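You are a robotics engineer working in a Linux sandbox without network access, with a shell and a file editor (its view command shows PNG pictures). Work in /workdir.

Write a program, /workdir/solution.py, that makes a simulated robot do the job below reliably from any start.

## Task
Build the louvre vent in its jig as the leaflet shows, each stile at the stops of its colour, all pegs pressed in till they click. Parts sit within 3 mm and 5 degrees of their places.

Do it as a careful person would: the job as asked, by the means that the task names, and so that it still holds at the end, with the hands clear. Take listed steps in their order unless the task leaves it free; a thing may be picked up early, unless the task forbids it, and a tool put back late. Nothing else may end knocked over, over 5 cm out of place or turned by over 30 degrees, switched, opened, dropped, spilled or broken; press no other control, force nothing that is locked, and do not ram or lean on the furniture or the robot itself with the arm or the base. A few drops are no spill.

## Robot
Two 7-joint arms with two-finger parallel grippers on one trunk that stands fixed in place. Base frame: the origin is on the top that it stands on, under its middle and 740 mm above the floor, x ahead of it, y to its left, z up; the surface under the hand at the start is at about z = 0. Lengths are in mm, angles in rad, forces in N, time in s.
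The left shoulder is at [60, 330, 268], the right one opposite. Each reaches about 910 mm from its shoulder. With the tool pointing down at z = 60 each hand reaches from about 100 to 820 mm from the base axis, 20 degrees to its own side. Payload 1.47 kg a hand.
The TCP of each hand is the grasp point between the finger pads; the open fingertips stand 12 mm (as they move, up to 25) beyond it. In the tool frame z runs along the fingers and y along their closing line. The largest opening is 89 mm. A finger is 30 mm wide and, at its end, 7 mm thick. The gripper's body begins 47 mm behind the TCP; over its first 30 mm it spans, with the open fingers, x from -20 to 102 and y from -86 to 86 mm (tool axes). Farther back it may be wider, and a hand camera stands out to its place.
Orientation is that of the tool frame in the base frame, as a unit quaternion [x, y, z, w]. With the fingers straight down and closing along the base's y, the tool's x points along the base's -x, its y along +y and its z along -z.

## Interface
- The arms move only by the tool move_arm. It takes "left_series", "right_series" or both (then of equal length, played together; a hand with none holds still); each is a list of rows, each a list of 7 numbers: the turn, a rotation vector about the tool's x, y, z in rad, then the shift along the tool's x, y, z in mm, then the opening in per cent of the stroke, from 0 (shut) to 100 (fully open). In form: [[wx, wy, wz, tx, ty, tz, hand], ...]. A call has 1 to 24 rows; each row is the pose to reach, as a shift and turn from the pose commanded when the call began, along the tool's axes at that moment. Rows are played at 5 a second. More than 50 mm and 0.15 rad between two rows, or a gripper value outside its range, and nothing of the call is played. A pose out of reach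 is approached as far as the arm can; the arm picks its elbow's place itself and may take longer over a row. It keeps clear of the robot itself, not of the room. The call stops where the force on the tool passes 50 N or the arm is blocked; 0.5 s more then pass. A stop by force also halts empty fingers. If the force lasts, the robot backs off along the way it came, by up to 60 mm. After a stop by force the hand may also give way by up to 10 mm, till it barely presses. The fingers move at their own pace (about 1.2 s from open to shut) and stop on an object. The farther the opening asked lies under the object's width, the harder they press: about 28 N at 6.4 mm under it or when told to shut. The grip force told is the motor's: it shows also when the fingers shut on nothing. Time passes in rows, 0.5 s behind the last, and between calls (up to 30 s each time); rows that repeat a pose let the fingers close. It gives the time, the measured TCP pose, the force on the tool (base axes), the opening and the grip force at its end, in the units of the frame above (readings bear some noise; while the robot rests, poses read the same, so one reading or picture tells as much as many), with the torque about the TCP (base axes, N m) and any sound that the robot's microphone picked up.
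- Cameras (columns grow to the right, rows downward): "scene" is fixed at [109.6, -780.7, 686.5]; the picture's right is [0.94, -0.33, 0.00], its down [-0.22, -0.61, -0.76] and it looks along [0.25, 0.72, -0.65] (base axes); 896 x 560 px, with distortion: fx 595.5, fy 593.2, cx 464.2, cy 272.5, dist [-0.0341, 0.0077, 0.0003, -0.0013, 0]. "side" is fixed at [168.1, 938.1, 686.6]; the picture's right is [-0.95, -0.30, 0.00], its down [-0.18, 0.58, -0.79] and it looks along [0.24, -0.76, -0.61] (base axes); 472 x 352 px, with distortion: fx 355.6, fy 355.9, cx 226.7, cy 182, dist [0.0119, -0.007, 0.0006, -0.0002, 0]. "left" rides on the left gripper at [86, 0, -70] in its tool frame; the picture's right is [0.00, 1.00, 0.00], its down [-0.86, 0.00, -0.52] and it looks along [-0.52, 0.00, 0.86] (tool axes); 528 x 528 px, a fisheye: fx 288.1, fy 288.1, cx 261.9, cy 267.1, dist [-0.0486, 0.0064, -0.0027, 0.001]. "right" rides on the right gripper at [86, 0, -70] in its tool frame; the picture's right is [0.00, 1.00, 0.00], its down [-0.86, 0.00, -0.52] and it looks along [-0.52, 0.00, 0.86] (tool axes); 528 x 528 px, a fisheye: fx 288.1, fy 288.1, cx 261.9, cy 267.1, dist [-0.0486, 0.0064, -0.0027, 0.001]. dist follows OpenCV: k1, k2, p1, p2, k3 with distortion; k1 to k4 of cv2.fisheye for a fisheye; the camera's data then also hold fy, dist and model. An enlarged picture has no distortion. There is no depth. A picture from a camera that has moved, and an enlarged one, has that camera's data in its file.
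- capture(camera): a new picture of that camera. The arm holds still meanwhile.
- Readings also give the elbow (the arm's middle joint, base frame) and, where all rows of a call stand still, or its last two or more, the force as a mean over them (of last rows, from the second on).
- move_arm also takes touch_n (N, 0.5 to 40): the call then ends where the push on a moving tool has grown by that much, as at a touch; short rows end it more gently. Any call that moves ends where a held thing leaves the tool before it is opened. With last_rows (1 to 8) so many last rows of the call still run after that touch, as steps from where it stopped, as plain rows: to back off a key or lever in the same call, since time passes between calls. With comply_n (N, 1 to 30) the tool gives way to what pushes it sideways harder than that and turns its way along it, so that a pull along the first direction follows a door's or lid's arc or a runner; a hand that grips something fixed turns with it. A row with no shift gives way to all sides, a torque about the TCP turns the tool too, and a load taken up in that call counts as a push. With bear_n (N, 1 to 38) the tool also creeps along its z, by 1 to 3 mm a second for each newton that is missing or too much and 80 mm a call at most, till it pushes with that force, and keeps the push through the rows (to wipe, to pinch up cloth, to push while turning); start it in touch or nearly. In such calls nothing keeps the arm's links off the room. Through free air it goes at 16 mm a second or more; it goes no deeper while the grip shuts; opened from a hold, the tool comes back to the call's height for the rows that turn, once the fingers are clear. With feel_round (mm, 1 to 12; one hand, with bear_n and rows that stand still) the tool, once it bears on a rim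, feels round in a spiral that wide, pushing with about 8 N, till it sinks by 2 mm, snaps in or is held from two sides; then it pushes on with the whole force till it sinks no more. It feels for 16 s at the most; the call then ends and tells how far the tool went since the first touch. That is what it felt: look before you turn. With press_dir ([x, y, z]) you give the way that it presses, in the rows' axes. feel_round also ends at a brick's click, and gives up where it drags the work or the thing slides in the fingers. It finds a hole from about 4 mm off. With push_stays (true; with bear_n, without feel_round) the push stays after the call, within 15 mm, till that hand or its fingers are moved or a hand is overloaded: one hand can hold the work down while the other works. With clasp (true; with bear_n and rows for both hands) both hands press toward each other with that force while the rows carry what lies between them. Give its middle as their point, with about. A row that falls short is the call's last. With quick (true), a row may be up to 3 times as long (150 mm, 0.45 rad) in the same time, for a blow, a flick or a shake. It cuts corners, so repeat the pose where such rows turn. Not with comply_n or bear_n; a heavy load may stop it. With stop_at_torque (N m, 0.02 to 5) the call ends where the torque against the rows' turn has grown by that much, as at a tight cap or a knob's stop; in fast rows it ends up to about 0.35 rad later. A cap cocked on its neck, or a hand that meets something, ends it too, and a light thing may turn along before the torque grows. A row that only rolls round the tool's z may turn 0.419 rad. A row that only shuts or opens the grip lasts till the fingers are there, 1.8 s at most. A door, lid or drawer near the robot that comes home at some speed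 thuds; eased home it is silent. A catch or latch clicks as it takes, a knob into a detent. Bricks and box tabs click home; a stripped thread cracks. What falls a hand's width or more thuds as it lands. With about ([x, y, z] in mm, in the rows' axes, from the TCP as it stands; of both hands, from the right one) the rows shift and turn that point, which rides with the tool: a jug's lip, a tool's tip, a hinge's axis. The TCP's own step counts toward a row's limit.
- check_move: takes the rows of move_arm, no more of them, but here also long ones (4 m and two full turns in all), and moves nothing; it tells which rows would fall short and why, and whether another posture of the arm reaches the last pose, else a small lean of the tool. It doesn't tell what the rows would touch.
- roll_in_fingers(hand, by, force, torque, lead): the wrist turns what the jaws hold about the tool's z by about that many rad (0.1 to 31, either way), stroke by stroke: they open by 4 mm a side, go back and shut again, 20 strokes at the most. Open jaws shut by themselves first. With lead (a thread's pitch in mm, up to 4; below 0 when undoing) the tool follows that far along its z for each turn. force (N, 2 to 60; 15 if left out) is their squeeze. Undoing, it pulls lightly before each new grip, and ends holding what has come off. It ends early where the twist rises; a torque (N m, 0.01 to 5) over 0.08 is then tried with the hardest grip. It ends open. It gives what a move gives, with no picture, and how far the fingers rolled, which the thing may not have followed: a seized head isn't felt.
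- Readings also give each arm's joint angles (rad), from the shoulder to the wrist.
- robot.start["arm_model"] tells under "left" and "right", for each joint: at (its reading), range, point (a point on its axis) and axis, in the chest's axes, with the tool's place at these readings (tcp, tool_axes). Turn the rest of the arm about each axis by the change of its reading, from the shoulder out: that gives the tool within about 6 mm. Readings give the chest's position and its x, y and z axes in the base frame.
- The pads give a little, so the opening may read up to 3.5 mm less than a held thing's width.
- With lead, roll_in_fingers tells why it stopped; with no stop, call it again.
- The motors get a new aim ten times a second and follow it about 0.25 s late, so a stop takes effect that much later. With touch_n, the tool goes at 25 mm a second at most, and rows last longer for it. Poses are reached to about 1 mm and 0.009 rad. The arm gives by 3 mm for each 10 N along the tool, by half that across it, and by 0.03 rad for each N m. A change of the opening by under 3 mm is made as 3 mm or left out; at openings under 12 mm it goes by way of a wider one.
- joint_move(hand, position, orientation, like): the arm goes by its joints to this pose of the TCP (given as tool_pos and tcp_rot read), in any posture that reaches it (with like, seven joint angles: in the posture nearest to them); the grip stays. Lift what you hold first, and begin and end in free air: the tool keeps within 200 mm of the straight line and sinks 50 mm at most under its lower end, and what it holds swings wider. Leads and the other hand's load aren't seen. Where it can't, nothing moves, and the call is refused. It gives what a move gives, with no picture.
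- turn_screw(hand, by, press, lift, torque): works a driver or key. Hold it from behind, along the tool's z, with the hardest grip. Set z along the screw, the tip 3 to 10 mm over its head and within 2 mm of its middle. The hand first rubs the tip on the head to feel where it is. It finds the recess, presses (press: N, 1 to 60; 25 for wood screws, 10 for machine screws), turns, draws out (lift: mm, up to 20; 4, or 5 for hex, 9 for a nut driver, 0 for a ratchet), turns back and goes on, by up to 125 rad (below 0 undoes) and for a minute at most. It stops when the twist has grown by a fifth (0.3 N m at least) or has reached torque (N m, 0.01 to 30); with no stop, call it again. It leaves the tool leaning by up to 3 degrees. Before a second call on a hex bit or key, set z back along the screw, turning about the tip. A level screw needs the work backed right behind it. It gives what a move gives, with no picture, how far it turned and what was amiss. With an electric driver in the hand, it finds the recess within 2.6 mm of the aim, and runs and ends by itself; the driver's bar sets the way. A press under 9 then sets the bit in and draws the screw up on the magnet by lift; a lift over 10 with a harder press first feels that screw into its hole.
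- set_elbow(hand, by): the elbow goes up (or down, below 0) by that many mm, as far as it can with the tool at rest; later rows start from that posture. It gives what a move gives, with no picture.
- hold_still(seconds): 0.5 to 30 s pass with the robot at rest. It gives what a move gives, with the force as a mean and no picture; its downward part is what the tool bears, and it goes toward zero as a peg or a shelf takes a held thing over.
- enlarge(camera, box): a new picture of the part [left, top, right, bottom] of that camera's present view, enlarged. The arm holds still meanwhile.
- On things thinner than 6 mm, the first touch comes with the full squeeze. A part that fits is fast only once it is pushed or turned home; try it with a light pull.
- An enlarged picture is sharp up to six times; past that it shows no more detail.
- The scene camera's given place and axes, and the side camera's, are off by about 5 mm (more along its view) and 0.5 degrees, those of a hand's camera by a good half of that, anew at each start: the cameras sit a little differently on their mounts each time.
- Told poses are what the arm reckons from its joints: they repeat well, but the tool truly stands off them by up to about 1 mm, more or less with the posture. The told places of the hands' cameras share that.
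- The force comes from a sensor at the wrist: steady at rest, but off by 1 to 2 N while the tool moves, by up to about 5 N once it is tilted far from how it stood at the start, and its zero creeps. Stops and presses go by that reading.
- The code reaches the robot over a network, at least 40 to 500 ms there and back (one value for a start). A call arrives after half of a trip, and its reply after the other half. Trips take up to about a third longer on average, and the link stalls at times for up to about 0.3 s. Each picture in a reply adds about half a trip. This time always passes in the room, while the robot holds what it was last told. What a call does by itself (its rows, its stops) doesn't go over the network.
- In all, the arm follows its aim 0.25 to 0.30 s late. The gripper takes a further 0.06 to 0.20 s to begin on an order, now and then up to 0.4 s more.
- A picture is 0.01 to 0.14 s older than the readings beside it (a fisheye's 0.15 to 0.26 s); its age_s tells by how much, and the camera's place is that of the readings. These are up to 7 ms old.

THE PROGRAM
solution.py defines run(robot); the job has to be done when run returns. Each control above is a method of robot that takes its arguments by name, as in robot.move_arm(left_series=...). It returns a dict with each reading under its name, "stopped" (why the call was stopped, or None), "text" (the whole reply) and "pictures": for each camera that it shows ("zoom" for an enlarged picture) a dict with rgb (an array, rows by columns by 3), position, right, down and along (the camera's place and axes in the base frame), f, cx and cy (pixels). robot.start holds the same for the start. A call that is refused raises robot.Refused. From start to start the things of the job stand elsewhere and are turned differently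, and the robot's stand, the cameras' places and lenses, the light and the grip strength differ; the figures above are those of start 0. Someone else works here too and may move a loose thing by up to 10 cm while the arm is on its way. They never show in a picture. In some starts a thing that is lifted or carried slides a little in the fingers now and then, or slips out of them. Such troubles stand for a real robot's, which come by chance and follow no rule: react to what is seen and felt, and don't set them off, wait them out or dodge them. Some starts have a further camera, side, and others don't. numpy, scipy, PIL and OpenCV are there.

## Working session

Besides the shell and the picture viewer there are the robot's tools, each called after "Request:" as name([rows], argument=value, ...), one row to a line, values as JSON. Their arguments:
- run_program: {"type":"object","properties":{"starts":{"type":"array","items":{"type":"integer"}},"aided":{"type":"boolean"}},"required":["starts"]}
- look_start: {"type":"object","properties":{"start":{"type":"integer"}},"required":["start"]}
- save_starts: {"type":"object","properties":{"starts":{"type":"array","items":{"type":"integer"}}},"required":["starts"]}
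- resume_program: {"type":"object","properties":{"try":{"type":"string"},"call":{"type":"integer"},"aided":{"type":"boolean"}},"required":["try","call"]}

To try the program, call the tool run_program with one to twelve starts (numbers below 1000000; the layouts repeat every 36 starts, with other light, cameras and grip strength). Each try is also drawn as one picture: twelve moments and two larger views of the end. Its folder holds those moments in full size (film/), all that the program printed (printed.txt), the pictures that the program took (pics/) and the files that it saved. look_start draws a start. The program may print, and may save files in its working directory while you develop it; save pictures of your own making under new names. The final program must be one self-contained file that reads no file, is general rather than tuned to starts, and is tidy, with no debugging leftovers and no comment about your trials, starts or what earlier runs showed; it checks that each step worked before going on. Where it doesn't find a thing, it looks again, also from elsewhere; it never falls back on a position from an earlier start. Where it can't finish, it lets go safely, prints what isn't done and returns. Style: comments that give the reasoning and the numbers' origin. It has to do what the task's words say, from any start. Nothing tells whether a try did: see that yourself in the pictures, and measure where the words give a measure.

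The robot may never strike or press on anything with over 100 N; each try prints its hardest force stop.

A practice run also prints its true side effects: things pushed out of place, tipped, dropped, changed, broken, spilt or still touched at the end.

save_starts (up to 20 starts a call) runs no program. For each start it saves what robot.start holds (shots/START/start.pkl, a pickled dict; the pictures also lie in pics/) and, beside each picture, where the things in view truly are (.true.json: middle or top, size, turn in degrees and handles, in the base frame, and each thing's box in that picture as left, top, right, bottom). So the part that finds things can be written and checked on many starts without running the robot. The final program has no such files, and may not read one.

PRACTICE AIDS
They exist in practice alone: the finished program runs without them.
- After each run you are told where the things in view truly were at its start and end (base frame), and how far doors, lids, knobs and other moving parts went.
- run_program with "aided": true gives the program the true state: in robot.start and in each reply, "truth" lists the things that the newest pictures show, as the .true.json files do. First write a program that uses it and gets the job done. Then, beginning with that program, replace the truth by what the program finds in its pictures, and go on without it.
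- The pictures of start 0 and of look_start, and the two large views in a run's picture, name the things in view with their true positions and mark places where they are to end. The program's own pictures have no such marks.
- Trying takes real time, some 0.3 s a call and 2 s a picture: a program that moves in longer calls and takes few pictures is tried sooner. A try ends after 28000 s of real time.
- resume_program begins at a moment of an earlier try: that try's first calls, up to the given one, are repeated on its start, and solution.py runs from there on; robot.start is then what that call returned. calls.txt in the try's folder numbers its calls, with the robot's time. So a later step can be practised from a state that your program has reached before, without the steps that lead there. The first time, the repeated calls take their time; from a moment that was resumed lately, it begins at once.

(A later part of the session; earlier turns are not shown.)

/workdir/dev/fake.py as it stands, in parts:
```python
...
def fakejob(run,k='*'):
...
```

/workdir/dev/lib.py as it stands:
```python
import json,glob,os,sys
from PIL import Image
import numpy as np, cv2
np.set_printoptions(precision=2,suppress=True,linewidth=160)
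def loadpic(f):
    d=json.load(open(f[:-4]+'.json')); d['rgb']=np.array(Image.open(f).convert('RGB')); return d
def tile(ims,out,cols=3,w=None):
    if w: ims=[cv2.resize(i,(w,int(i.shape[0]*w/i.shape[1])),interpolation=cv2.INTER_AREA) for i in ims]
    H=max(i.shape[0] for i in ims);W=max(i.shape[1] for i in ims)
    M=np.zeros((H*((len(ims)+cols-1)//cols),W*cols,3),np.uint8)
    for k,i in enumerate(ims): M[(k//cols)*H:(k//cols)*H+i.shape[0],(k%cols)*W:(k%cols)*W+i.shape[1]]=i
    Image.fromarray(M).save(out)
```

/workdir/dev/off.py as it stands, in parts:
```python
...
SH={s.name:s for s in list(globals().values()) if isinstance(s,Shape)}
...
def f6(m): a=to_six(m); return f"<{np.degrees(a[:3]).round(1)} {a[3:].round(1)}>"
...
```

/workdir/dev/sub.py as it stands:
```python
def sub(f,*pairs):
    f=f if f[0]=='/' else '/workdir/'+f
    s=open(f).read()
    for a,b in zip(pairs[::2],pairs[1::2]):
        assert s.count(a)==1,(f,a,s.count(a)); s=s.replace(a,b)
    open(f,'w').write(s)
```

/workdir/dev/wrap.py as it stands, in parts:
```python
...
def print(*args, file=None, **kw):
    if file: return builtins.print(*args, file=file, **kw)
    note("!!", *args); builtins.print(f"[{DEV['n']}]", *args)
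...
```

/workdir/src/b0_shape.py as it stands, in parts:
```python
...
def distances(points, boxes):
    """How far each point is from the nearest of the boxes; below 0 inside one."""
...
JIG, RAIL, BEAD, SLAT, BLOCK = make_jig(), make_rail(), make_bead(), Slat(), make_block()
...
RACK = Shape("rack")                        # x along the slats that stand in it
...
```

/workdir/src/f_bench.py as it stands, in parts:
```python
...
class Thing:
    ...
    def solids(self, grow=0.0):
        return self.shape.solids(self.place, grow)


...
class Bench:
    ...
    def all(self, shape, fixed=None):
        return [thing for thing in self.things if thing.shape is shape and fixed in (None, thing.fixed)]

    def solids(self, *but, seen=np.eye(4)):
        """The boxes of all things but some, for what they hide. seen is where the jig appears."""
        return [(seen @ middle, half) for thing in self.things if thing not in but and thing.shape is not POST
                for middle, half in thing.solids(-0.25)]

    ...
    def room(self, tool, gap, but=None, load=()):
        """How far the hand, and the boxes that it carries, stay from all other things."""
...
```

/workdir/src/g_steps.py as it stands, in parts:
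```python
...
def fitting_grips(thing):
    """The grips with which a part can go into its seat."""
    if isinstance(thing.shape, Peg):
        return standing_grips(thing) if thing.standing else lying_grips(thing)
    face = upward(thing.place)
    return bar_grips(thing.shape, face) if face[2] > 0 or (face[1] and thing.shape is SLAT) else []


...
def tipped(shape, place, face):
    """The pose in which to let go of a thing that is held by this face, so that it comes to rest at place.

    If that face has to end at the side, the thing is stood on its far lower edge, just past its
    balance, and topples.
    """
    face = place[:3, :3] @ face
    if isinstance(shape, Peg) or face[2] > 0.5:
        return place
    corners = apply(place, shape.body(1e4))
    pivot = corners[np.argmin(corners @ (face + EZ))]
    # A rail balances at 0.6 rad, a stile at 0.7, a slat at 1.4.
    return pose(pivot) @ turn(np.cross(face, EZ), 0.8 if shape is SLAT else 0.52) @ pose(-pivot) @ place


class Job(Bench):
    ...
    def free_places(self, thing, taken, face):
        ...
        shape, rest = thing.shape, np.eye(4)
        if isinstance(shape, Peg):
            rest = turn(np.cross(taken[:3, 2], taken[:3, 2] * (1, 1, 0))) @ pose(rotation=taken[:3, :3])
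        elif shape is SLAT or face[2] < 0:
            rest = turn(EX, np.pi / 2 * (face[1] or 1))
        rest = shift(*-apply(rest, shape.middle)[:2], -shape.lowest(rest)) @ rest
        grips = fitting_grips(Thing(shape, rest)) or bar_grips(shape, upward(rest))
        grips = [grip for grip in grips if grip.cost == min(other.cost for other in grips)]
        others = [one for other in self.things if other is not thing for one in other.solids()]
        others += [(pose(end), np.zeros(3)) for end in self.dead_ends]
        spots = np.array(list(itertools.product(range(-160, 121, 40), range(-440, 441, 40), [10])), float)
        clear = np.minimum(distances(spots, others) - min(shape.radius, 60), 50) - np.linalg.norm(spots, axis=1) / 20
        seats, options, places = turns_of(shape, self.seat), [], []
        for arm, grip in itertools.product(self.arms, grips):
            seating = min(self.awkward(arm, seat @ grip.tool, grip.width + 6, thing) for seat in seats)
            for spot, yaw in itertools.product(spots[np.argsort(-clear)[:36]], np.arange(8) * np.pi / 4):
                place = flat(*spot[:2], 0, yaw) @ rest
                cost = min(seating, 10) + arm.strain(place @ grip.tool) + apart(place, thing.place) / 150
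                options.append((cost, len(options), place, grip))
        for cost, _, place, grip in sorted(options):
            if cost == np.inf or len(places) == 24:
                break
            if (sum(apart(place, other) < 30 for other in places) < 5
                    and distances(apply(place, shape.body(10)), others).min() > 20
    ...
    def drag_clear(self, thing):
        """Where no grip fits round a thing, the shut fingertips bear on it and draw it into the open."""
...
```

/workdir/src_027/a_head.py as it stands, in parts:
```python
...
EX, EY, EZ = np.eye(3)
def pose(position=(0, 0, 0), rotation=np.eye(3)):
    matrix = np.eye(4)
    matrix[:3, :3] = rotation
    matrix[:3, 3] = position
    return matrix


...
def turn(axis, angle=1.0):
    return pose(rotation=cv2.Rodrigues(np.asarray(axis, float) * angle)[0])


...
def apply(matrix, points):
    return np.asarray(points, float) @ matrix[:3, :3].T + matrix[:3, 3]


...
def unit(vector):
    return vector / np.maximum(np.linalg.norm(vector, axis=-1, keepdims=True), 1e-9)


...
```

```bash
cd /workdir; ls runs | tail -20; ls runs/028_start7 | head -60; grep -v "cand\|fallen " runs/028_start7/notes.txt | head -60; cat dev/fake.py; cat dev/sub.py; cat dev/t7.py
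```

```text
018_start9
019_start3
020_start3
021_start6
022_start0
023_start0
024_start0
025_start0
026_start0
027_start1
027_start10
027_start11
027_start3
027_start4
027_start5
027_start6
027_start7
027_start8
027_start9
028_start7
calls.txt
film
film.png
log.txt
lost10_357.pkl
lost10_401.pkl
lost10_420.pkl
lost10_440.pkl
lost10_464.pkl
lost10_483.pkl
lost10_503.pkl
lost10_522.pkl
notes.txt
o0393_fallen.jpg
o0398_take.jpg
o0406_take.jpg
o0412_fallen.jpg
o0412_take.jpg
o0417_take.jpg
o0425_take.jpg
o0426_take.jpg
o0431_take.jpg
o0432_fallen.jpg
o0432_take.jpg
o0437_take.jpg
o0445_take.jpg
o0450_take.jpg
o0451_take.jpg
o0456_fallen.jpg
o0456_take.jpg
o0461_take.jpg
o0469_take.jpg
o0474_take.jpg
o0475_fallen.jpg
o0475_take.jpg
o0480_take.jpg
o0488_take.jpg
o0493_take.jpg
o0494_take.jpg
o0495_close.jpg
o0495_fallen.jpg
o0500_take.jpg
o0508_take.jpg
o0513_take.jpg
o0514_fallen.jpg
o0514_take.jpg
o0519_take.jpg
o0527_take.jpg
o0528_take.jpg
o0533_take.jpg
o0534_take.jpg
o0535_fallen.jpg
o0535_take.jpg
o0540_take.jpg
pics
printed.txt
solution.py
truth.txt
[357] ===== 10 slat 5 0s
[395] take <[133.7  -0.4  -0.9] [35.4 20.4 19.5]> (0, 0, 2)
[398] confirm slat left 0.67 <[-0.1  0.2 -0.2] [ 0.  -0.2 -0.1]>
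[398]       true-est take [-0.6  0.2 -0.2]
[400] drag [30.    0.22  0.  ] <[-0.1  0.1 -0.1] [30.7  0.5  2.2]> [-0.2  0.5  0.1]
[401] !! slat 5: the slat had to be drawn into the open
[406] confirm button peg left 0.73 <[-0.4  0.6 -0. ] [-1.9 -0.4  1.6]>
[412] confirm button peg left 0.80 <[ 0.3 -0.4 -0. ] [ 1.3  0.6 -0.8]>
[414] take <[90.1 -0.1 -0.1] [ 0.1 28.3  0.1]> (0, 0, 0)
[417] confirm slat left 0.85 <[ 0.8  0.1 -0.3] [ 0.1 -0.4 -0.1]>
[417]       true-est take [-0.4  0.4 -0.4]
[419] drag [30.   -0.29  0.  ] <[ 0.1 -0.1  0. ] [29.9  0.2  0.5]> [-2.3  0.   3.3]
[420] !! slat 5: the slat had to be drawn into the open
[425] confirm button peg left 0.84 <[-0.1 -0.7  0. ] [-0.2  0.  -0.3]>
[426] confirm button peg left 0.71 <[-0.2  0.7 -0. ] [-1.7 -0.5  1.1]>
[431] confirm button peg left 0.77 <[0.1 0.4 0. ] [0.2 0.7 0.1]>
[432] confirm button peg left 0.82 <[ 0.4 -0.5 -0. ] [ 1.6  0.3 -0.9]>
[434] take <[  -0.1 -128.9  125.5] [ 0.1 28.3  0.7]> (0, 0, 0)
[437] confirm slat left 0.87 <[-0.   0.   0.2] [-0.  -0.7 -0.1]>
[437]       true-est take [-0.3  0.3  0.3]
[439] drag [30.    0.01  0.  ] <[ 0.1  0.2 -0.1] [30.4  0.5 -0.3]> [-2.   1.   3.4]
[440] !! slat 5: the slat had to be drawn into the open
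[445] confirm button peg left 0.74 <[-0.2  0.1 -0. ] [-0.5 -0.8  0.2]>
[450] confirm button peg left 0.69 <[-0.1  0.4 -0. ] [ 0.7  0.4 -0.6]>
[451] confirm button peg left 0.82 <[ 0.2 -0.6 -0. ] [ 0.8  0.1 -1.1]>
[456] confirm button peg left 0.85 <[-0.3  0.  -0. ] [ 0.9  0.7 -1. ]>
[458] take <[94.9  0.1  0.1] [-0.1 28.2  2.4]> (0, 0, 0)
[461] confirm slat left 0.86 <[-1.5 -0.2  0.2] [-0.1  0.6  0.3]>
[461]       true-est take [-0.3  0.1 -0.6]
[463] drag [30.    0.11  0.  ] <[-0.  -0.1  0.2] [29.8 -0.3  0.9]> [-2.8 -0.2  6.2]
[464] !! slat 5: the slat had to be drawn into the open
[469] confirm button peg left 0.75 <[ 0.3  0.4 -0. ] [-1.3 -0.8  2. ]>
[474] confirm button peg left 0.71 <[-0.1  1.  -0. ] [ 0.  -0.1 -0.2]>
[475] confirm button peg left 0.81 <[ 0.1 -0.5  0. ] [ 0.9 -0.  -1.2]>
[477] take <[  -0.  -128.   126.5] [ 0.  28.3  0.3]> (0, 0, 0)
[480] confirm slat left 0.87 <[ 0.7 -0.  -0.1] [-0.   0.5 -0. ]>
[480]       true-est take [-0.7  0.8 -0.7]
[482] drag [-30.    -0.09   0.  ] <[0.1 0.4 0. ] [-27.5   0.2   0.8]> [1.3 1.  5.2]
[483] !! slat 5: the slat had to be drawn into the open
[488] confirm button peg left 0.74 <[-0.3  0.5 -0. ] [-1.4 -0.   1. ]>
[493] confirm button peg left 0.19 <[ 1.3 -0.4 -0. ] [-0.5 -0.7  0.2]>
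[494] confirm button peg left 0.82 <[ 0.2 -0.5 -0. ] [ 0.9  0.  -0.8]>
[495] close [160.82 138.83   6.68] 0.71
[497] take <[  -0.3  129.7 -124.5] [-0.2 28.3  1.1]> (0, 0, 0)
[500] confirm slat left 0.87 <[0.6 0.  0.6] [-0.4 -0.4  0.1]>
[500]       true-est take [-0.6  1.2  0.8]
[502] drag [30.    0.02  0.  ] <[ 0.2  0.1 -0. ] [30.3 -0.3 -0.8]> [-1.7  0.8  3.4]
[503] !! slat 5: the slat had to be drawn into the open
[508] confirm button peg left 0.73 <[ 0.   0.5 -0. ] [-0.4  0.1  0.7]>
[513] confirm button peg left 0.81 <[ 0.1 -0.5  0. ] [ 0.9 -0.  -1.2]>
[514] confirm button peg left 0.76 <[-0.1  1.1  0. ] [-0.2  0.2  0.1]>
[516] take <[  -0.1  129.5 -124.9] [-0.  28.3  1. ]> (0, 0, 0)
[519] confirm slat left 0.92 <[-0.  -0.1  0.3] [-0.1 -0.5  0. ]>
[519]       true-est take [0.1 1.1 1. ]
[521] drag [30.    0.08  0.  ] <[-0.1  0.1 -0. ] [30.4  0.3 -0.9]> [-0.6  0.9  2.4]
[522] !! slat 5: the slat had to be drawn into the open
[527] confirm button peg left 0.74 <[ 0.1  0.5 -0. ] [-0.3  0.   1. ]>
[528] confirm button peg left 0.75 <[ 0.3 -0.7 -0. ] [-0.4 -0.2 -0.1]>
[533] confirm button peg left 0.69 <[-3.6  0.2 -0. ] [ 0.4 -0.8 -0.6]>
[533]       true-est take [-0.4  0.9 -0.3]
from off import *
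def fakejob(run,k='*'):
    st=state(run,k)
    class R:
        start=dict(st['start'], text='', pictures={s: dict(p, rgb=np.zeros((528, 528, 3), np.uint8) + 60) for s, p in zip(('right', 'left'), st['first'])})
    job=Job(R())
    job.back=st.get('back',385); job.arms=[a for a in job.both if a.side in st.get('working',('left','right'))]
    for arm,d in zip(job.both,st['arms']):
        vars(arm).update(d); arm.reaches=lambda poses:True
        if arm.side==st['active']: job.active=arm
    job.use=lambda arm:None
    for name,d in st['things']:
        t=Thing(SH[name],None); vars(t).update(d); job.things.append(t)
    return job
def sub(f,*pairs):
    f=f if f[0]=='/' else '/workdir/'+f
    s=open(f).read()
    for a,b in zip(pairs[::2],pairs[1::2]):
        assert s.count(a)==1,(f,a,s.count(a)); s=s.replace(a,b)
    open(f,'w').write(s)
from falls import *
CASES=list(cases('027_*'))
for i in map(int,sys.argv[1].split(',')):
    c=CASES[i]; job,views,new=setup(*c); finds=sorted(pickle.load(open(f'/tmp/fall_{c[0]}_{c[1]}.pkl','rb')),key=lambda f:-f[0])
    for m,p in finds[:4]: print(i,round(m,2),f6(p),upward(p),apply(p,c[2].middle),new)
    thing=Thing(c[2],finds[0][1]); job.things.append(thing); job.seat=flat(-91,0,12,-np.pi/2) if c[2] is not SLAT else shift(0,60,30)@turn(EX,np.pi/4)
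    for face in (EY,-EY,EZ,-EZ):
        if thing.place[2,:3]@face>0.45:
            g=bar_grips(c[2],face,(1,0.65,0.4)); r=np.array([job.room(thing.place@x.tool,x.opening,thing) for x in g]); s=np.array([min(a.strain(thing.place@x.tool) for a in job.arms) for x in g])
            places=job.free_places(thing,thing.place,face); rel=[tipped(c[2],p,face) for p in places]
            print(face,thing.place[2,:3]@face,'room ok',(r>0.5).sum(),'both',((r>0.5)&(s<99)).sum(),'max',r.max(),'places',len(places), [round(job.room(x@g[0].tool,g[0].width+6,thing),1) for x in rel[:6]])
```

```bash
cd /workdir; cat src/b0_shape.py
```

```text
# ---------------------------------------------------------------------------------------------
# The shapes of the kit and of the hand. Sizes were measured in enlarged pictures of them.
# ---------------------------------------------------------------------------------------------

def box(x0, x1, y0, y1, z0, z1):
    """A box as its middle's pose and its half sizes."""
    low, high = np.array([x0, y0, z0], float), np.array([x1, y1, z1], float)
    return pose((low + high) / 2), np.abs(high - low) / 2


def lattice(one_box, pitch):
    middle, half = one_box
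    axes = [np.linspace(-size, size, int(np.ceil(2 * size / pitch)) + 1) for size in half]
    return apply(middle, np.stack(np.meshgrid(*axes), -1).reshape(-1, 3))


def distances(points, boxes):
    """How far each point is from the nearest of the boxes; below 0 inside one."""
    nearest = np.full(len(points), np.inf)
    for middle, half in boxes:
        out = np.abs(apply(inv(middle), points)) - half
        nearest = np.minimum(nearest, np.linalg.norm(np.maximum(out, 0), axis=1) + np.minimum(out.max(1), 0))
    return nearest


class Shape:
    """A rigid thing: points along its edges, patches of known colour and the boxes it fills."""

    axis = EX       # its long direction

    def __init__(self, name, symmetric=False):
        self.name = name
        self.symmetric = symmetric      # the same after half a turn about its z
        self.points, self.tangents = np.zeros((0, 3)), np.zeros((0, 3))
        self.patches, self.boxes = [], []
        self.plain = np.zeros((0, 2, 3))    # pairs of points on one face, with no edge between them

    def add(self, points, tangents):
        self.points = np.vstack([self.points, points])
        self.tangents = np.vstack([self.tangents, np.broadcast_to(tangents, points.shape)])

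    def line(self, start, end, pitch=3.0):
        start, end = np.array(start, float), np.array(end, float)
        count = max(2, round(np.linalg.norm(end - start) / pitch))
        self.add(start + np.outer((np.arange(count) + 0.5) / count, end - start), unit(end - start))

    def rectangle(self, x0, x1, y0, y1, z, pitch=3.0):
        corners = [(x0, y0, z), (x1, y0, z), (x1, y1, z), (x0, y1, z)]
        for start, end in zip(corners, corners[1:] + corners[:1]):
            self.line(start, end, pitch)

    def ring(self, x, y, z, radius, count=20):
        angles = np.arange(count) * 2 * np.pi / count
        out = np.c_[np.cos(angles), np.sin(angles), 0 * angles]
        self.add((x, y, z) + radius * out, np.cross(EZ, out))

    def hole(self, x, y, z, radius):
        self.ring(x, y, z, radius)
        self.patch("dark", x - 1, x + 1, y - 1, y + 1, z)

    def cuboid(self, x0, x1, y0, y1, z0, z1):
        self.rectangle(x0, x1, y0, y1, z0)
        self.rectangle(x0, x1, y0, y1, z1)
        for x, y in itertools.product((x0, x1), (y0, y1)):
            self.line((x, y, z0), (x, y, z1))
        self.solid(x0, x1, y0, y1, z0, z1)

    def patch(self, colour, x0, x1, y0, y1, z):
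        self.patches.append((colour, lattice(box(x0, x1, y0, y1, z, z), 14)))

    def flanks(self, colour, x, y, z0, z1):
        """Patches on both long sides. They show when the thing has fallen over."""
        self.patches += [(colour, lattice(box(-x, x, side, side, z0, z1), 14)) for side in (-y, y)]

    def plain_strip(self, x0, x1, y, z):
        pairs = [[(x, y, z), (x + 3, y, z)] for x in range(x0, x1 - 2, 2)]
        self.plain = np.vstack([self.plain, pairs])

    def solid(self, x0, x1, y0, y1, z0, z1):
        self.boxes.append(box(x0, x1, y0, y1, z0, z1))

    def solids(self, place, grow=0.0):
        return [(place @ middle, half + grow) for middle, half in self.boxes]

    def body(self, pitch):
        return np.vstack([lattice(one, pitch) for one in self.boxes])

    def lowest(self, place):
        return apply(place, self.body(1e4))[:, 2].min()

    def skin(self):
        """Points all over its surface, to measure distances from."""
        points = self.body(4.0 if self.radius < 170 else 10.0)
        return points[distances(points, self.boxes) > -0.01]

    def radius(self):
        return np.linalg.norm(self.body(1e4), axis=1).max()

    def middle(self):
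        corners = self.body(1e4)
        return (corners.min(0) + corners.max(0)) / 2

    def edges(self, eye):
        """The edge points, with their tangents, that an eye sees (all in the shape's frame)."""
        # The boxes are shrunk a little, or each would hide its own edges.
        shown = ~hidden(self.points, eye, self.solids(np.eye(4), -0.25))
        return self.points[shown], self.tangents[shown]


class Peg(Shape):
    """A round thing along z, from (z, radius) pairs. Its outline depends on where the eye is."""

    axis = EZ

    def __init__(self, name, profile, rims, colour):
        super().__init__(name, symmetric=True)
        self.profile = np.array(profile, float)
        self.length, self.width = self.profile[-1, 0], 2 * self.profile[:, 1].max()
        self.rims = rims
        for (z0, r0), (z1, r1) in zip(profile, profile[1:]):
            if z1 > z0:
                radius = 0.85 * max(r0, r1)     # a square post that the round one nearly covers
                self.solid(-radius, radius, -radius, radius, z0, z1)
                heights = np.arange(z0 + 2, z1 - 1, 3.0)
                if len(heights) > 2:
                    self.patches.append((colour, np.outer(heights, EZ)))

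    def lowest(self, place):
        return place[2, 3] + (self.profile @ (place[2, 2], -np.hypot(*place[2, :2]))).min()

    def edges(self, eye):
        outline = Shape(self.name)
        bearing, distance = np.arctan2(eye[1], eye[0]), max(np.hypot(eye[0], eye[1]), 1e-6)
        for (z0, r0), (z1, r1) in zip(self.profile, self.profile[1:]):
            if z1 > z0:
                # Sight lines graze a cone where its radius, carried on to the eye's level, is
                # the eye's distance from the axis times the cosine of the angle round it.
                cosine = (r0 + (r1 - r0) * (eye[2] - z0) / (z1 - z0)) / distance
                for side in (-1, 1) if abs(cosine) < 1 else ():
                    angle = bearing + side * np.arccos(cosine)
                    out = np.array([np.cos(angle), np.sin(angle), 0])
                    outline.line(r0 * out + z0 * EZ, r1 * out + z1 * EZ, 1.0)
        for z, radius in self.profile[self.rims]:
            outline.ring(0, 0, z, radius, round(5 * radius))
        rays = outline.points[:, None] + unit(eye - outline.points)[:, None] * np.arange(0.5, 50)[:, None]
        radii = np.interp(rays[..., 2], *self.profile.T, left=0, right=0)
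        shown = ~(np.hypot(rays[..., 0], rays[..., 1]) < radii - 0.2).any(1)
        return outline.points[shown], outline.tangents[shown]


# The jig's frame is the frame of the whole job: its origin is on the bench under the middle of
# the plate, x points from the red stops to the blue ones, z up.
PLATE = 12.0                    # the plate's thickness
FRAME_TOP = PLATE + 40          # the top of stiles and rails in the jig
STILE_X, RAIL_Y = 91.0, 117.0   # middles of the stiles and the rails; the corner holes are there
BUTTON_Y = 54.0                 # the button pegs' holes, along a stile
GROOVE_PITCH, GROOVE_MOUTH = 36.0, 19.0     # a groove's mouth lies that far beyond its pitch mark
GROOVE_WIDTH, GROOVE_LENGTH = 8.9, 49.5     # the grooves slant by 45 degrees
BLOCK_TOP, BLOCK_FLOOR = 20.0, 8.0          # the peg block's top and the floor of its holes
LEAFLET_FOOT = 190.0                        # how far the leaflet's foot plate reaches back
BLOCK_HOLES = (-51.0, -17.0, 17.0, 51.0)    # along it; wide ones at y = 18, narrow ones at -18


def make_jig():
    jig = Shape("jig")
    jig.rectangle(-125, 125, -152, 152, PLATE)
    jig.solid(-125, 125, -152, 152, 0, PLATE)
    for a in (-1, 1):
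        jig.ring(116 * a, 0, PLATE, 3.75)
        jig.ring(0, 142 * a, PLATE, 3.75)
        for b in (-1, 1):
            jig.patch("blue" if a > 0 else "red", 113 * a, 118 * a, 68 * b, 112 * b, PLATE + 10)
            for x0, x1, y0, y1, height in ((107.5, 123.5, 60, 120, 10), (50, 110, 132.5, 150.2, 10),
                                           (55, 74.5, 65 - 5 * b, 79 - 5 * b, 6)):
                for inset, z in ((0, 0), (0, height - 2.5), (2.5, height)):     # chamfered stops
                    corners = (a * (x0 + inset), a * (x1 - inset), b * (y0 + inset), b * (y1 - inset))
                    jig.rectangle(*corners, PLATE + z, 4.0)
                    if z:
                        jig.solid(*corners, PLATE, PLATE + z)
    return jig


def make_stile(colour, grooved):
    """x along it, the way the grooves rise; grooved is the sign of y on the grooves' side."""
    stile = Shape(colour + " stile")
    stile.rectangle(-101.5, 101.5, -16, 16, 40)
    stile.rectangle(-132, 132, -16, 16, 0)
    stile.solid(-101.5, 101.5, -16, 16, 0, 40)
    stile.solid(-132, 132, -16, 16, 0, 20)
    stile.rectangle(-30, 30, -2 * grooved, -12 * grooved, 40)
    stile.patch(colour, -25, 25, -6 * grooved, -8 * grooved, 40)
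    stile.flanks("brown", 110, 16, 4, 14)
    stile.patch("brown", -100, 100, -8, 8, 0)
    stile.plain_strip(-45, 45, 0, 0)
    stile.plain_strip(-80, 80, -16 * grooved, 20)
    for a in (-1, 1):
        stile.rectangle(101.5 * a, 132 * a, -16, 16, 20)
        stile.hole(BUTTON_Y * a, 0, 40, 3.55)
        stile.hole(RAIL_Y * a, 0, 20, 5.15)
        stile.patch("brown", 66 * a, 96 * a, -10 * grooved, 2 * grooved, 40)
        for b in (-16, 16):
            stile.line((132 * a, b, 0), (132 * a, b, 20))
            stile.line((101.5 * a, b, 20), (101.5 * a, b, 40))
    down, across = unit(np.array([[-1.0, 0, -1], [1, 0, -1]]))
    for k in range(-2, 3):
        mouth = np.array([k * GROOVE_PITCH + GROOVE_MOUTH, 16 * grooved, 40])
        lips = [mouth + a * GROOVE_WIDTH / 2 ** 0.5 * EX for a in (-1, 1)]
        ends = [mouth + GROOVE_LENGTH * down + a * GROOVE_WIDTH / 2 * across for a in (-1, 1)]
        floor = -8 * grooved * EY
        stile.line(lips[0] + floor, lips[1] + floor, 2)
        for lip, end in zip(lips, ends):
            stile.line(lip, lip + floor, 2)
            stile.line(lip, end, 4)
    return stile


def make_rail():
    rail = Shape("rail", symmetric=True)
    rail.cuboid(-107, 107, -15, 15, 20, 40)
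    rail.cuboid(-74.6, 74.6, -15, 15, 0, 20)
    # The two halves are of one piece: no edge runs between them.
    real = (rail.points[:, 2] != 20) | (np.abs(rail.points[:, 0]) > 74.5)
    rail.points, rail.tangents = rail.points[real], rail.tangents[real]
    rail.flanks("brown", 68, 15, 6, 26)
    rail.patch("brown", -68, 68, -8, 8, 0)
    for a in (-1, 1):
        rail.hole(STILE_X * a, 0, 40, 5.15)
        rail.patch("brown", 5 * a, 78 * a, -8, 8, 40)
    return rail


def make_bead():
    bead = Shape("cover bead", symmetric=True)
    bead.cuboid(-100, 100, -16, 16, 0, 12)
    bead.patch("brown", -40, 40, -9, 9, 12)
    for a in (-1, 1):
        bead.hole(BUTTON_Y * a, 0, 12, 3.8)
        bead.patch("brown", 66 * a, 94 * a, -9, 9, 12)
    return bead


class Slat(Shape):
    """x along it, y through it, z across its width, from its middle. Its edges are rounded."""

    HALF, ROUNDING = np.array([82.0, 4, 22]), 1.0

    def __init__(self):
        super().__init__("slat", symmetric=True)
        self.cuboid(-82, 82, -4, 4, -22, 22)
        for x in (-82, 82):     # seen edge-on, only its ends tell where it is along and across
            self.line((x, -2.5, 22), (x, 2.5, 22), 0.25)
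        for x in (-52, 0, 52):
            self.patch("pale", x - 24, x + 24, 0, 0, 22)
        self.flanks("pale", 74, 4, -15, 9)
        for x, (y, z) in itertools.product((-80, 65), ((0, 22), (-4, 12), (4, 12))):
            self.plain_strip(x, x + 15, y, z)

    def edges(self, eye):
        # A rounded edge shows where the sight line grazes it, or at its middle between two
        # faces that are both in sight.
        points, tangents = super().edges(eye)
        out = np.sign(points) * (np.abs(points) > self.HALF - 1e-6)
        facing = out * (eye - points)
        grazing = np.abs(facing).sum(1, keepdims=True) - np.abs(facing)
        normals = unit(out * np.where((facing < 0).any(1, keepdims=True), grazing, 1))
        return points + self.ROUNDING * (normals - out), tangents


def make_block():
    block = Shape("peg block")
    block.cuboid(-69, 69, -36, 36, 0, BLOCK_TOP)
    block.patch("tan", -60, 60, -30, -8, BLOCK_TOP)
    for x in BLOCK_HOLES:
        block.ring(x, -18, BLOCK_TOP, 4.1)
        block.ring(x, 18, BLOCK_TOP, 5.7)
    return block


def make_leaflet():
    """From the middle of its lower edge, x toward its back: an A3 board that leans by 30 degrees."""
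    leaflet, lean = Shape("leaflet"), turn(EY, np.pi / 6)
    leaflet.line((0, -210, 0), (0, 210, 0), 6.0)
    for y in (-210, 210):
        leaflet.line((0, y, 0), apply(lean, (0, y, 297)), 4.0)
        leaflet.patch("bench", -8, 8, y * 1.06, y * 1.12, 0)
        leaflet.patch("white", 8, 14, y * 0.8, y * 0.94, 0)
    leaflet.patch("white", 5, 5, -180, 180, 0)
    leaflet.patch("bench", -8, -8, -180, 180, 0)
    middle, half = box(0, 8, -210, 210, 0, 297)
    leaflet.boxes.append((lean @ middle, half))
    leaflet.solid(0, LEAFLET_FOOT, -210, 210, 0, 4)
    leaflet.solid(100, LEAFLET_FOOT, -140, 140, 0, 160)     # its prop
    return leaflet


JIG, RAIL, BEAD, SLAT, BLOCK = make_jig(), make_rail(), make_bead(), Slat(), make_block()
LEAFLET = make_leaflet()
RACK = Shape("rack")                        # x along the slats that stand in it
RACK.solid(-45, 45, -78, 78, 0, 22)
POST = Shape("post")                        # an arm's foot, or the camera's pole between them
POST.solid(-62, 62, -45, 45, 0, 340)
POST.solid(-45, 45, -62, 62, 0, 340)
RED_STILE, BLUE_STILE = make_stile("red", 1), make_stile("blue", -1)
CORNER_PEG = Peg("corner peg", [(0, 3.5), (4, 5), (53, 5), (54, 4.2)], [0, 3], "pale")
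BUTTON_PEG = Peg("button peg", [(0, 2.25), (4.3, 3.3), (26, 3.3), (26, 8), (35.6, 8), (38.4, 5.1)],
                 [0, 3, 4, 5], "black")

PEG_THROUGH = {CORNER_PEG: 20.0, BUTTON_PEG: 12.0}     # how deep a peg is in when it meets the stile,
PEG_DEPTH = {CORNER_PEG: 36.0, BUTTON_PEG: 26.0}       # and once it has clicked; the last 11 mm are tight

CAMERA_AT = np.array([86.0, 0, -70])        # a hand camera in the tool's frame
FISHEYE_RIM = 1.02                          # beyond this radius, in focal lengths, all is black
FULL_GAP = 88.8


def fingertip(gap):
    """How far the fingertips stand beyond the TCP: they swing on 55 mm links, from 12 when open."""
    return np.sqrt(55 ** 2 - (35.5 - (FULL_GAP - gap) / 2) ** 2) - 30


def hand_boxes(gap):
    """The hand in the tool's frame: fingers (the first four boxes), links, body, camera, wrist."""
    tip, half = fingertip(gap), gap / 2
    boxes = [box(-15, 15, a * half, a * (half + 7), tip - 38, tip) for a in (-1, 1)]
    boxes += [box(-10, 10, a * half, a * (half + 14), tip - 50, tip - 11) for a in (-1, 1)]
    boxes += [box(-20, 20, a * half, a * (half + 26), -47, tip - 38) for a in (-1, 1)]
    reach = max(half + 42, 58)
    return boxes + [box(-22, 22, -reach, reach, -77, -46), box(-42, 42, -62, 62, -160, -68),
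                    box(38, 104, -23, 23, -122, -45), box(-72, -39, -30, 30, -150, -78),
                    box(-55, 55, -55, 55, -300, -160)]


def finger_corners(gap):
    return np.vstack([lattice(one, 1e4) for one in hand_boxes(gap)[:2]])
```

```bash
cd /workdir; cat dev/off.py; cat > dev/t8.py <<'EOF'
from fake import *
import glob
def lostjob(path):
    st=pickle.load(open(path,'rb'))
    import fake
    fake.state=lambda run,k: st
    job=fakejob(None)
    return job,st
if __name__=='__main__':
    job,st=lostjob(sys.argv[1])
    for t in job.things: print(t.shape.name, f6(t.place), t.fixed)
    for n,p,h in st['lost']: print('lost',n,f6(p))
EOF
cd dev; python3 t8.py ../runs/028_start7/lost10_420.pkl
```

```text
# offline helpers: load the sources, views with a run's calibration
import sys; sys.path.insert(0,'/workdir/dev')
from lib import *
import pickle
def note(*a): print(*a)
def show(*a): pass
for _f in sorted(glob.glob('/workdir/src/*.py')): exec(compile(open(_f).read(),_f,'exec'))
CAM=pose((86,0,-70),np.array([[0,1,0],[-0.8558,0,-0.5173],[-0.5173,0,0.8558]]).T)
def state(run,k='*'): return pickle.load(open(sorted(glob.glob(f'/workdir/runs/{run}/state{k}*.pkl') or glob.glob(f'/workdir/runs/{run}*/state{k}*.pkl'))[-1],'rb'))
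def picfile(run,n):
    d=sorted(glob.glob(f'/workdir/runs/{run}*'))[0]
    if not os.path.exists(d+'/log.txt'): return glob.glob(f'{d}/pics/{n:03d}_*.png')[0]
    ns=[int(l.split()[0]) for l in open(d+'/log.txt') if l.split()[1] in ('capture','enlarge')]
    fs=sorted(glob.glob(d+'/pics/*.png'),key=lambda f:int(os.path.basename(f).split('_')[0]))
    return fs[len(fs)-len(ns):][ns.index(n)]
def getview(run,n,arm,gap=88.8):
    f=picfile(run,n)
    v=View(loadpic(f),inv(arm['origin']),arm['mount'],[],arm['tint'])
    v.tool=inv(arm['origin'])@v.told@inv(CAM); v.blockers=[(v.tool@m,h+1) for m,h in hand_boxes(gap)[:8]]
    return v
def overlay(view,items,s=2,others=()):
    im=cv2.resize(view.rgb.astype(np.uint8),None,fx=s,fy=s,interpolation=cv2.INTER_CUBIC)
    for shape,place in items:
        _,px,*_=drawn_edges(view,shape,place,others)
        for u in px: cv2.circle(im,tuple(np.round(((u+0.5)*s-0.5)*16).astype(int)),14,(0,255,0),-1,cv2.LINE_AA,4)
    return im
import re
SH={s.name:s for s in list(globals().values()) if isinstance(s,Shape)}
def p6(t):
    v=np.array([float(x) for x in re.findall(r'-?\d+\.?\d*(?:e-?\d+)?',t)][:6]); v[:3]=np.radians(v[:3]); return from_six(v)
def f6(m): a=to_six(m); return f"<{np.degrees(a[:3]).round(1)} {a[3:].round(1)}>"
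def events(run):
    d=sorted(glob.glob(f'/workdir/runs/{run}*'))[0]; st=state(run); arms={a['side']:a for a in st['arms']}
    for l in open(d+'/notes.txt'):
        m=re.match(r'\[(\d+)\] (\w+) (.*)',l)
        if not m: continue
        n,kind,rest=int(m[1]),m[2],m[3]
        if kind=='take': grip=p6(rest); wd=[float(x) for x in re.findall(r'\d+\.?\d*',rest[rest.index('>'):].replace('float64',''))]
        if kind=='confirm':
            m=re.match(r'(.*) (left|right) ',rest); shape,side=SH[m[1]],m[2]
        if kind in('confirm','held'): yield n,kind,shape,arms[side],grip,wd,rest
jig <[0. 0. 0.] [0. 0. 0.]> True
post <[ 0.  0. -0.] [-360.3  -16.     0. ]> True
post <[ 0.  0. -0.] [-300.2 -346.     0. ]> True
post <[ 0.  0. -0.] [-300.2  314.     0. ]> True
leaflet <[ 0.1 -0.8 -1.6] [212.5  28.1   3.3]> True
blue stile <[  0.2   0.1 -89.9] [90.9  0.5 11.8]> True
rail <[ 0.3 -0.3  4.8] [  -1.6 -320.6   -0.1]> False
rail <[  0.    0.6 158.7] [ -81.4 -431.6   -0.3]> False
slat <[45.   0.   0.1] [ 0.2 72.7 32.7]> True
slat <[45.   0.   0.1] [ 0.2 36.7 32.5]> True
slat <[45.   0.   0.1] [  0.2 -35.3  32.2]> True
peg block <[ 0.3  0.4 95.2] [ 91.9 272.9  -0.1]> False
cover bead <[-0.5  0.3 -0.2] [ 77.  394.7   0.4]> False
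cover bead <[ -0.3  -0.7 174. ] [-159.7  394.     0.2]> False
rack <[0.  0.  2.9] [-111.2  254.7    0. ]> True
corner peg <[ 0.3  0.4 95.2] [ 78.6 220.5   8.1]> False
corner peg <[ 0.3  0.4 95.2] [ 75.6 254.3   8. ]> False
corner peg <[ 0.3  0.4 95.2] [ 72.5 288.2   8. ]> False
corner peg <[ 0.3  0.4 95.2] [ 69.4 322.1   8. ]> False
button peg <[-11.8  78.7  15.1] [189.1 274.    2.5]> False
button peg <[ 11.7  78.3 -13.7] [147.  150.6   2.3]> False
button peg <[ 3.  79.1 -3.3] [192.9 335.8   3. ]> False
red stile <[  0.2   0.2 -90. ] [-90.4   0.3  12. ]> True
button peg <[ 48.3  69.1 -58.1] [ -4.  262.    1.8]> False
slat <[45.   0.   0.1] [ 0.2  0.7 32.4]> True
lost slat <[90.7 -0.2 -0.4] [ -3.3 173.6   3.5]>
```

View /workdir/runs/028_start7/o0412_fallen.jpg

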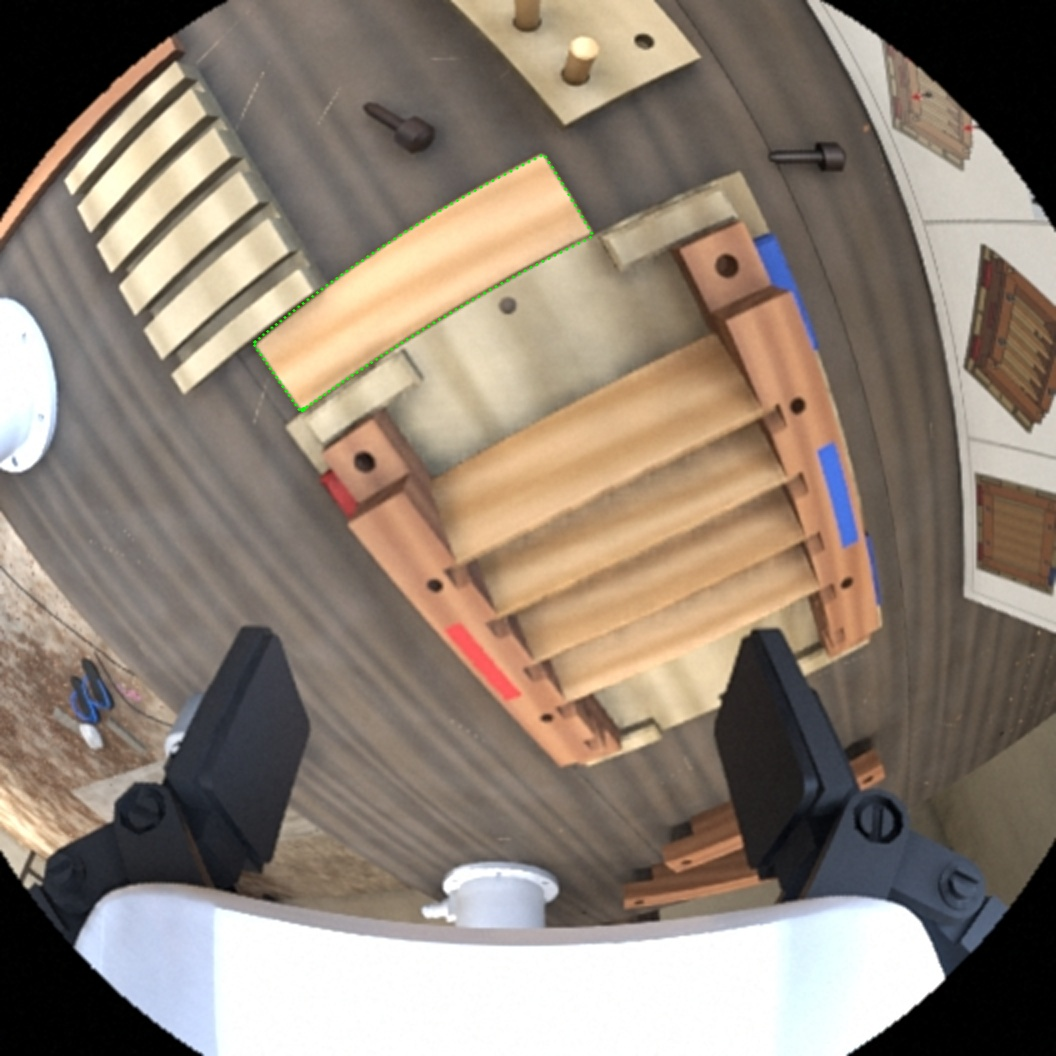

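```bash
cd /workdir; cat dev/t6.py; cat dev/falls.py; cat dev/mklost.py; ls /tmp/lost*.pkl /tmp/fall_*.pkl | head -50
```

```text
from falls import *
import off, multiprocessing
def one(i):
    c=CASES[i]; job,views,new=setup(*c); t=time.time(); off.__dict__['note']=lambda *a: None
    f=f'/tmp/fall_{c[0]}_{c[1]}.pkl'
    if not os.path.exists(f):
        finds=[x for j in range(1,min(len(views),3)) for x in job.search_fallen(None,views[j-1:j+1],c[2],c[3][:3,3],[])]
        pickle.dump([(m,x.place) for m,x in finds],open(f,'wb'))
    finds=pickle.load(open(f,'rb'))
    if not finds: return f"{i} none"
    mark,place=max(finds,key=lambda f:f[0]); thing=Thing(c[2],place); job.things.append(thing); k=c[1]; t=time.time()
    if c[2] is SLAT:
        ends=[apply(s.place,((k-8)*36+19,0,40)) for s in job.all(RED_STILE)+job.all(BLUE_STILE)]
        seat=pose((ends[0]+ends[1])/2)@turn(EX,np.pi/4)@shift(z=22-49.5)
    else: seat={4:flat(-91,0,12,-np.pi/2),5:flat(91,0,12,-np.pi/2),11:shift(0,-117,12),12:shift(0,117,12),21:flat(-91,0,52,-np.pi/2)}[k]
    for o in job.all(c[2],False):
        if o is not thing: o.fixed=True
    ev=[]
    def take(th,arm,grip): ev.append(f"{arm.side} w{grip.width:.0f} c{grip.cost:.1f}"); arm.load,arm.grip=th,grip.tool
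    def lay(arm,place):
        th=arm.load; arm.load=None; th.place=place; ev.append(f"lay {th.middle.round()} up{upward(place)}")
    job.take,job.lay_down,job.drag_clear=take,lay,lambda t:ev.append("DRAG")
    for _ in range(3):
        try: job.fetch(c[2],seat); break
        except Trouble as e: ev.append(str(e)[:12])
    return f"{i} {c[2].name} {mark:.2f} d{np.linalg.norm(apply(place,c[2].middle)-new):.0f} {ev} {time.time()-t:.0f}s"
CASES=list(cases(sys.argv[2] if len(sys.argv)>2 else '027_*'))
if __name__=='__main__':
    cv2.setNumThreads(1)
    sel=[int(x) for x in sys.argv[1].split(',')] if len(sys.argv)>1 and sys.argv[1]!='all' else [i for i in range(len(CASES)) if i!=11]
    with multiprocessing.Pool(2) as p:
        for o in p.imap(one,sel): print(o,flush=True)
# offline test of search_fallen on recorded drops of bars
from fake import *
import ast, time
np.set_printoptions(precision=1,suppress=True,linewidth=200)
KEY={'red stile':'red-marked','blue stile':'blue-marked','slat':'slat','rail':'rail','cover bead':'bead'}
def cases(pattern):
    for d in sorted(glob.glob(f'/workdir/runs/{pattern}')):
        run=os.path.basename(d); notes=open(d+'/notes.txt').read().split('\n'); log=open(d+'/log.txt').read().split('\n')
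        truth={int(l.split(' ',1)[0]):ast.literal_eval(l.split(' ',1)[1]) for l in open(d+'/truth.txt')}
        k=None; first=True
        for i,l in enumerate(notes):
            m=re.match(r'\[(\d+)\] ===== (\d+) ',l)
            if m: k=int(m[2]); first=True
            m=re.match(r'\[(\d+)\] DROPPED (.*) (<.*)',l)
            if m and m[2] in KEY and first:
                first=False; n=int(m[1]); end=next(int(x[1:x.index(']')]) for x in notes[i+2:] if ' take ' in x[:14] or '!!' in x)
                ns=[(int(x.split()[0]),'left' if "'left'" in x else 'right') for x in log if x and x.split()[1]=='capture' and n<int(x.split()[0])<=end]
                yield run,k,SH[m[2]],p6(m[3]),ns,truth
def setup(run,k,shape,drop,ns,truth):
    job=fakejob(run,f'{k:02d}'); arms={a.side:a for a in job.both}; o=job.both[0].origin
    views=[getview(run,n,vars(arms[s])) for n,s in ns]
    true=[apply(inv(o),c) for nm,c in truth[max(t for t in truth if t<=ns[-1][0])] if KEY[shape.name] in nm]
    loose=job.all(shape,False)
    gone=max(loose,key=lambda t:min(np.linalg.norm(t.middle-c) for c in true)); job.things.remove(gone)
    new=max(true,key=lambda c:min([np.linalg.norm(t.middle-c) for t in job.all(shape)]+[999]))
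    return job,views,new
if __name__=='__main__':
    for i,c in enumerate(cases('027_*')):
        job,views,new=setup(*c); print(i,c[0],c[1],c[2].name,c[3][:3,3],'->',new,[n for n,_ in c[4]])
from falls import *
CASES=list(cases('027_*'))
for i in map(int,sys.argv[1].split(',')):
    c=CASES[i]; job,views,new=setup(*c); st=state(c[0],f'{c[1]:02d}')
    st['things']=[(t.shape.name,{a:b for a,b in vars(t).items() if a not in('shape','views')}) for t in job.things]
    st['lost']=[(c[2].name,c[3],[])]; st['n']=c[4][0][0]; st['active']=c[4][0][1]
    pickle.dump(st,open(f'/tmp/lost{i}.pkl','wb')); print(i,c[0],'step',c[1],'call',st['n'])
/tmp/fall_027_start10_10.pkl
/tmp/fall_027_start10_5.pkl
/tmp/fall_027_start10_8.pkl
/tmp/fall_027_start11_5.pkl
/tmp/fall_027_start11_6.pkl
/tmp/fall_027_start1_10.pkl
/tmp/fall_027_start1_11.pkl
/tmp/fall_027_start1_12.pkl
/tmp/fall_027_start1_4.pkl
/tmp/fall_027_start1_8.pkl
/tmp/fall_027_start3_11.pkl
/tmp/fall_027_start3_4.pkl
/tmp/fall_027_start3_6.pkl
/tmp/fall_027_start4_10.pkl
/tmp/fall_027_start4_21.pkl
/tmp/fall_027_start4_8.pkl
/tmp/fall_027_start5_12.pkl
/tmp/fall_027_start5_6.pkl
/tmp/fall_027_start6_5.pkl
/tmp/fall_027_start6_6.pkl
/tmp/fall_027_start7_10.pkl
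/tmp/fall_027_start7_4.pkl
/tmp/fall_027_start7_8.pkl
/tmp/fall_027_start8_11.pkl
/tmp/fall_027_start8_4.pkl
/tmp/fall_027_start9_12.pkl
/tmp/fall_027_start9_4.pkl
/tmp/lost10.pkl
/tmp/lost23.pkl
/tmp/lost8.pkl
/tmp/lost9.pkl
```

```bash
cd /workdir; cat > /tmp/e1.py <<'EOF'
import sys; sys.path.insert(0,'/workdir/dev')
from sub import sub
sub('src/g_steps.py',
'''    pivot = corners[np.argmin(corners @ (face + EZ))]
    # A rail balances at 0.6 rad, a stile at 0.7, a slat at 1.4.
    return pose(pivot) @ turn(np.cross(face, EZ), 0.8 if shape is SLAT else 0.52) @ pose(-pivot) @ place
''','''    pivot = corners[np.argmin(corners @ (face + EZ))]
    lever = apply(place, shape.middle) - pivot
    angle = min(np.arctan2(lever @ face, lever[2]) - 0.15, 0.8)
    return pose(pivot) @ turn(np.cross(face, EZ), angle) @ pose(-pivot) @ place
''',
'''        others = [one for other in self.things if other is not thing for one in other.solids()]
        ways, least = [], min(distances(body, others).min(), 2) - 2.5
        for bearing, far in itertools.product(yaw + np.arange(16) * np.pi / 8, (30, 60, 100, 140, 180)):
            way = far * np.array([np.cos(bearing), np.sin(bearing), 0])
            if distances(np.vstack([body + part * way for part in np.linspace(0, 1, far // 8)]), others).min() > least:
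                clear = distances((body + way) * (1, 1, 0) + 3 * EZ, others).min()
                ways.append((far / 20 - min(clear, 18), len(ways), way))
''','''        across = unit(np.cross(axis, EZ))
        reach = np.abs((body - thing.middle) @ across).max() + 4
        fingers = [(thing.middle + a * axis + b * across) * (1, 1, 0) + 3 * EZ for a in (-15, 0, 15) for b in (-reach, reach)]
        others = [other for other in self.things if other is not thing]
        # It may rub along what it touches, and nudge loose things aside.
        limits = [min(distances(body, other.solids()).min(), 2) - (2.5 if other.fixed and other.shape is not RACK else 9)
                  for other in others]
        ways = []
        for bearing, far in itertools.product(yaw + np.arange(16) * np.pi / 8, (14, 24, 40, 70, 100, 140, 180)):
            way = far * np.array([np.cos(bearing), np.sin(bearing), 0])
            path = np.vstack([body + part * way for part in np.linspace(0, 1, far // 6)])
            if all(distances(path, other.solids()).min() > limit for other, limit in zip(others, limits)):
                clear = min(distances(fingers + way, other.solids()).min() for other in others)
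                ways.append((far / 20 - min(clear, 15), len(ways), way))
''')
EOF
python3 /tmp/e1.py; cd dev; cat > t9.py <<'EOF'
from t8 import *
import time
job,st=lostjob(sys.argv[1])
n,p,h=st['lost'][0]; thing=Thing(SH[n],p); job.things.append(thing)
def plan(thing,grips,seats):
    print('way',seats[0][:3,3]-thing.place[:3,3]); 
    t=Thing(thing.shape,seats[0]); print(sorted([round(job.room(t.place@g.tool,g.opening,thing),1) for g in fitting_grips(t)])[::-6])
job.plan=plan; t=time.time(); job.drag_clear(thing); print(time.time()-t)
EOF
python3 t9.py ../runs/028_start7/lost10_420.pkl; python3 t6.py all
```

```text
way [-28.07  28.5    0.  ]
[np.float64(11.7), np.float64(8.4), np.float64(4.2), np.float64(1.7), np.float64(-3.4), np.float64(-3.5), np.float64(-5.6), np.float64(-6.8), np.float64(-9.6), np.float64(-10.8)]
way [-16.84  17.1    0.  ]
[np.float64(3.4), np.float64(2.3), np.float64(0.3), np.float64(-0.7), np.float64(-1.3), np.float64(-2.2), np.float64(-3.3), np.float64(-3.5), np.float64(-6.8), np.float64(-7.5)]
way [-5.26 12.97  0.  ]
[np.float64(2.8), np.float64(1.5), np.float64(0.3), np.float64(-0.6), np.float64(-0.9), np.float64(-1.8), np.float64(-4.8), np.float64(-6.3), np.float64(-9.2), np.float64(-10.9)]
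way [ 5.45 12.89  0.  ]
[np.float64(2.9), np.float64(1.8), np.float64(0.4), np.float64(-0.4), np.float64(-0.7), np.float64(-0.9), np.float64(-5.5), np.float64(-6.3), np.float64(-9.7), np.float64(-11.7)]
way [-36.84  15.58   0.  ]
[np.float64(2.9), np.float64(1.8), np.float64(1.3), np.float64(0.3), np.float64(-0.3), np.float64(-1.0), np.float64(-5.1), np.float64(-5.6), np.float64(-9.6), np.float64(-10.8)]
way [-179.99    1.35    0.  ]
[np.float64(40.4), np.float64(39.2), np.float64(37.9), np.float64(36.0), np.float64(15.0), np.float64(14.1), np.float64(-5.4), np.float64(-6.0), np.float64(-9.3), np.float64(-10.5)]
6.147040128707886
0 red stile 0.70 d3 ['left w32 c0.0', 'lay [   0. -200.   16.] up[0. 1. 0.]', 'DRAG', 'no hand can ', 'right w40 c1.0', 'lay [-160. -200.   20.] up[0. 0. 1.]', 'right w32 c0.0'] 9s
1 slat 0.93 d2 ['left w44 c3.1'] 1s
2 slat 1.00 d2 ['left w44 c0.0'] 1s
3 rail 1.08 d1 ['right w30 c0.0'] 1s
4 rail 1.07 d1 ['right w30 c0.0'] 0s
5 blue stile 0.78 d1 ['right w40 c0.0', 'lay [ -40. -200.   20.] up[0. 0. 1.]', 'right w32 c0.0'] 3s
6 slat 1.08 d3 ['left w44 c3.1'] 3s
7 slat 0.86 d2 ['left w44 c0.0'] 1s
8 blue stile 0.86 d1 ['right w32 c0.0', 'lay [   0. -240.   16.] up[0. 1. 0.]', 'DRAG', 'no hand can ', 'right w40 c0.0', 'lay [-160. -200.   20.] up[0. 0. 1.]', 'right w32 c0.0'] 8s
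9 slat 0.89 d2 ['DRAG', 'no hand can ', 'DRAG', 'no hand can ', 'DRAG', 'no hand can '] 19s
10 red stile 0.71 d2 ['left w40 c0.0', 'lay [-160. -200.   20.] up[0. 0. 1.]', 'right w32 c2.0'] 23s
12 slat 0.99 d1 ['left w44 c1.1'] 0s
13 rail 0.95 d1 ['right w30 c0.0'] 1s
14 slat 1.01 d2 ['left w44 c0.0'] 3s
15 slat 1.03 d2 ['left w44 c0.0'] 3s
16 cover bead 0.99 d1 ['left w32 c2.5'] 0s
17 slat 0.94 d1 ['right w8 c0.0'] 0s
18 rail 0.95 d2 ['right w30 c0.0'] 0s
19 blue stile 0.99 d2 ['right w32 c0.0'] 0s
20 slat 0.94 d2 ['left w44 c6.1'] 2s
21 red stile 0.84 d1 ['left w32 c0.0'] 0s
22 slat 0.78 d1 ['left w44 c0.0'] 1s
23 slat 0.78 d1 ['DRAG', 'no hand can ', 'DRAG', 'no hand can ', 'DRAG', 'no hand can '] 35s
24 red stile 0.92 d1 ['right w40 c0.0', 'lay [  80. -440.   20.] up[0. 0. 1.]', 'right w32 c0.0'] 5s
25 rail 1.00 d1 ['right w30 c0.0'] 1s
26 red stile 0.86 d3 ['left w32 c0.0'] 0s
27 rail 0.95 d3 ['right w40 c0.0', 'lay [  40. -400.   20.] up[0. 0. 1.]', 'right w30 c0.0'] 2s
```

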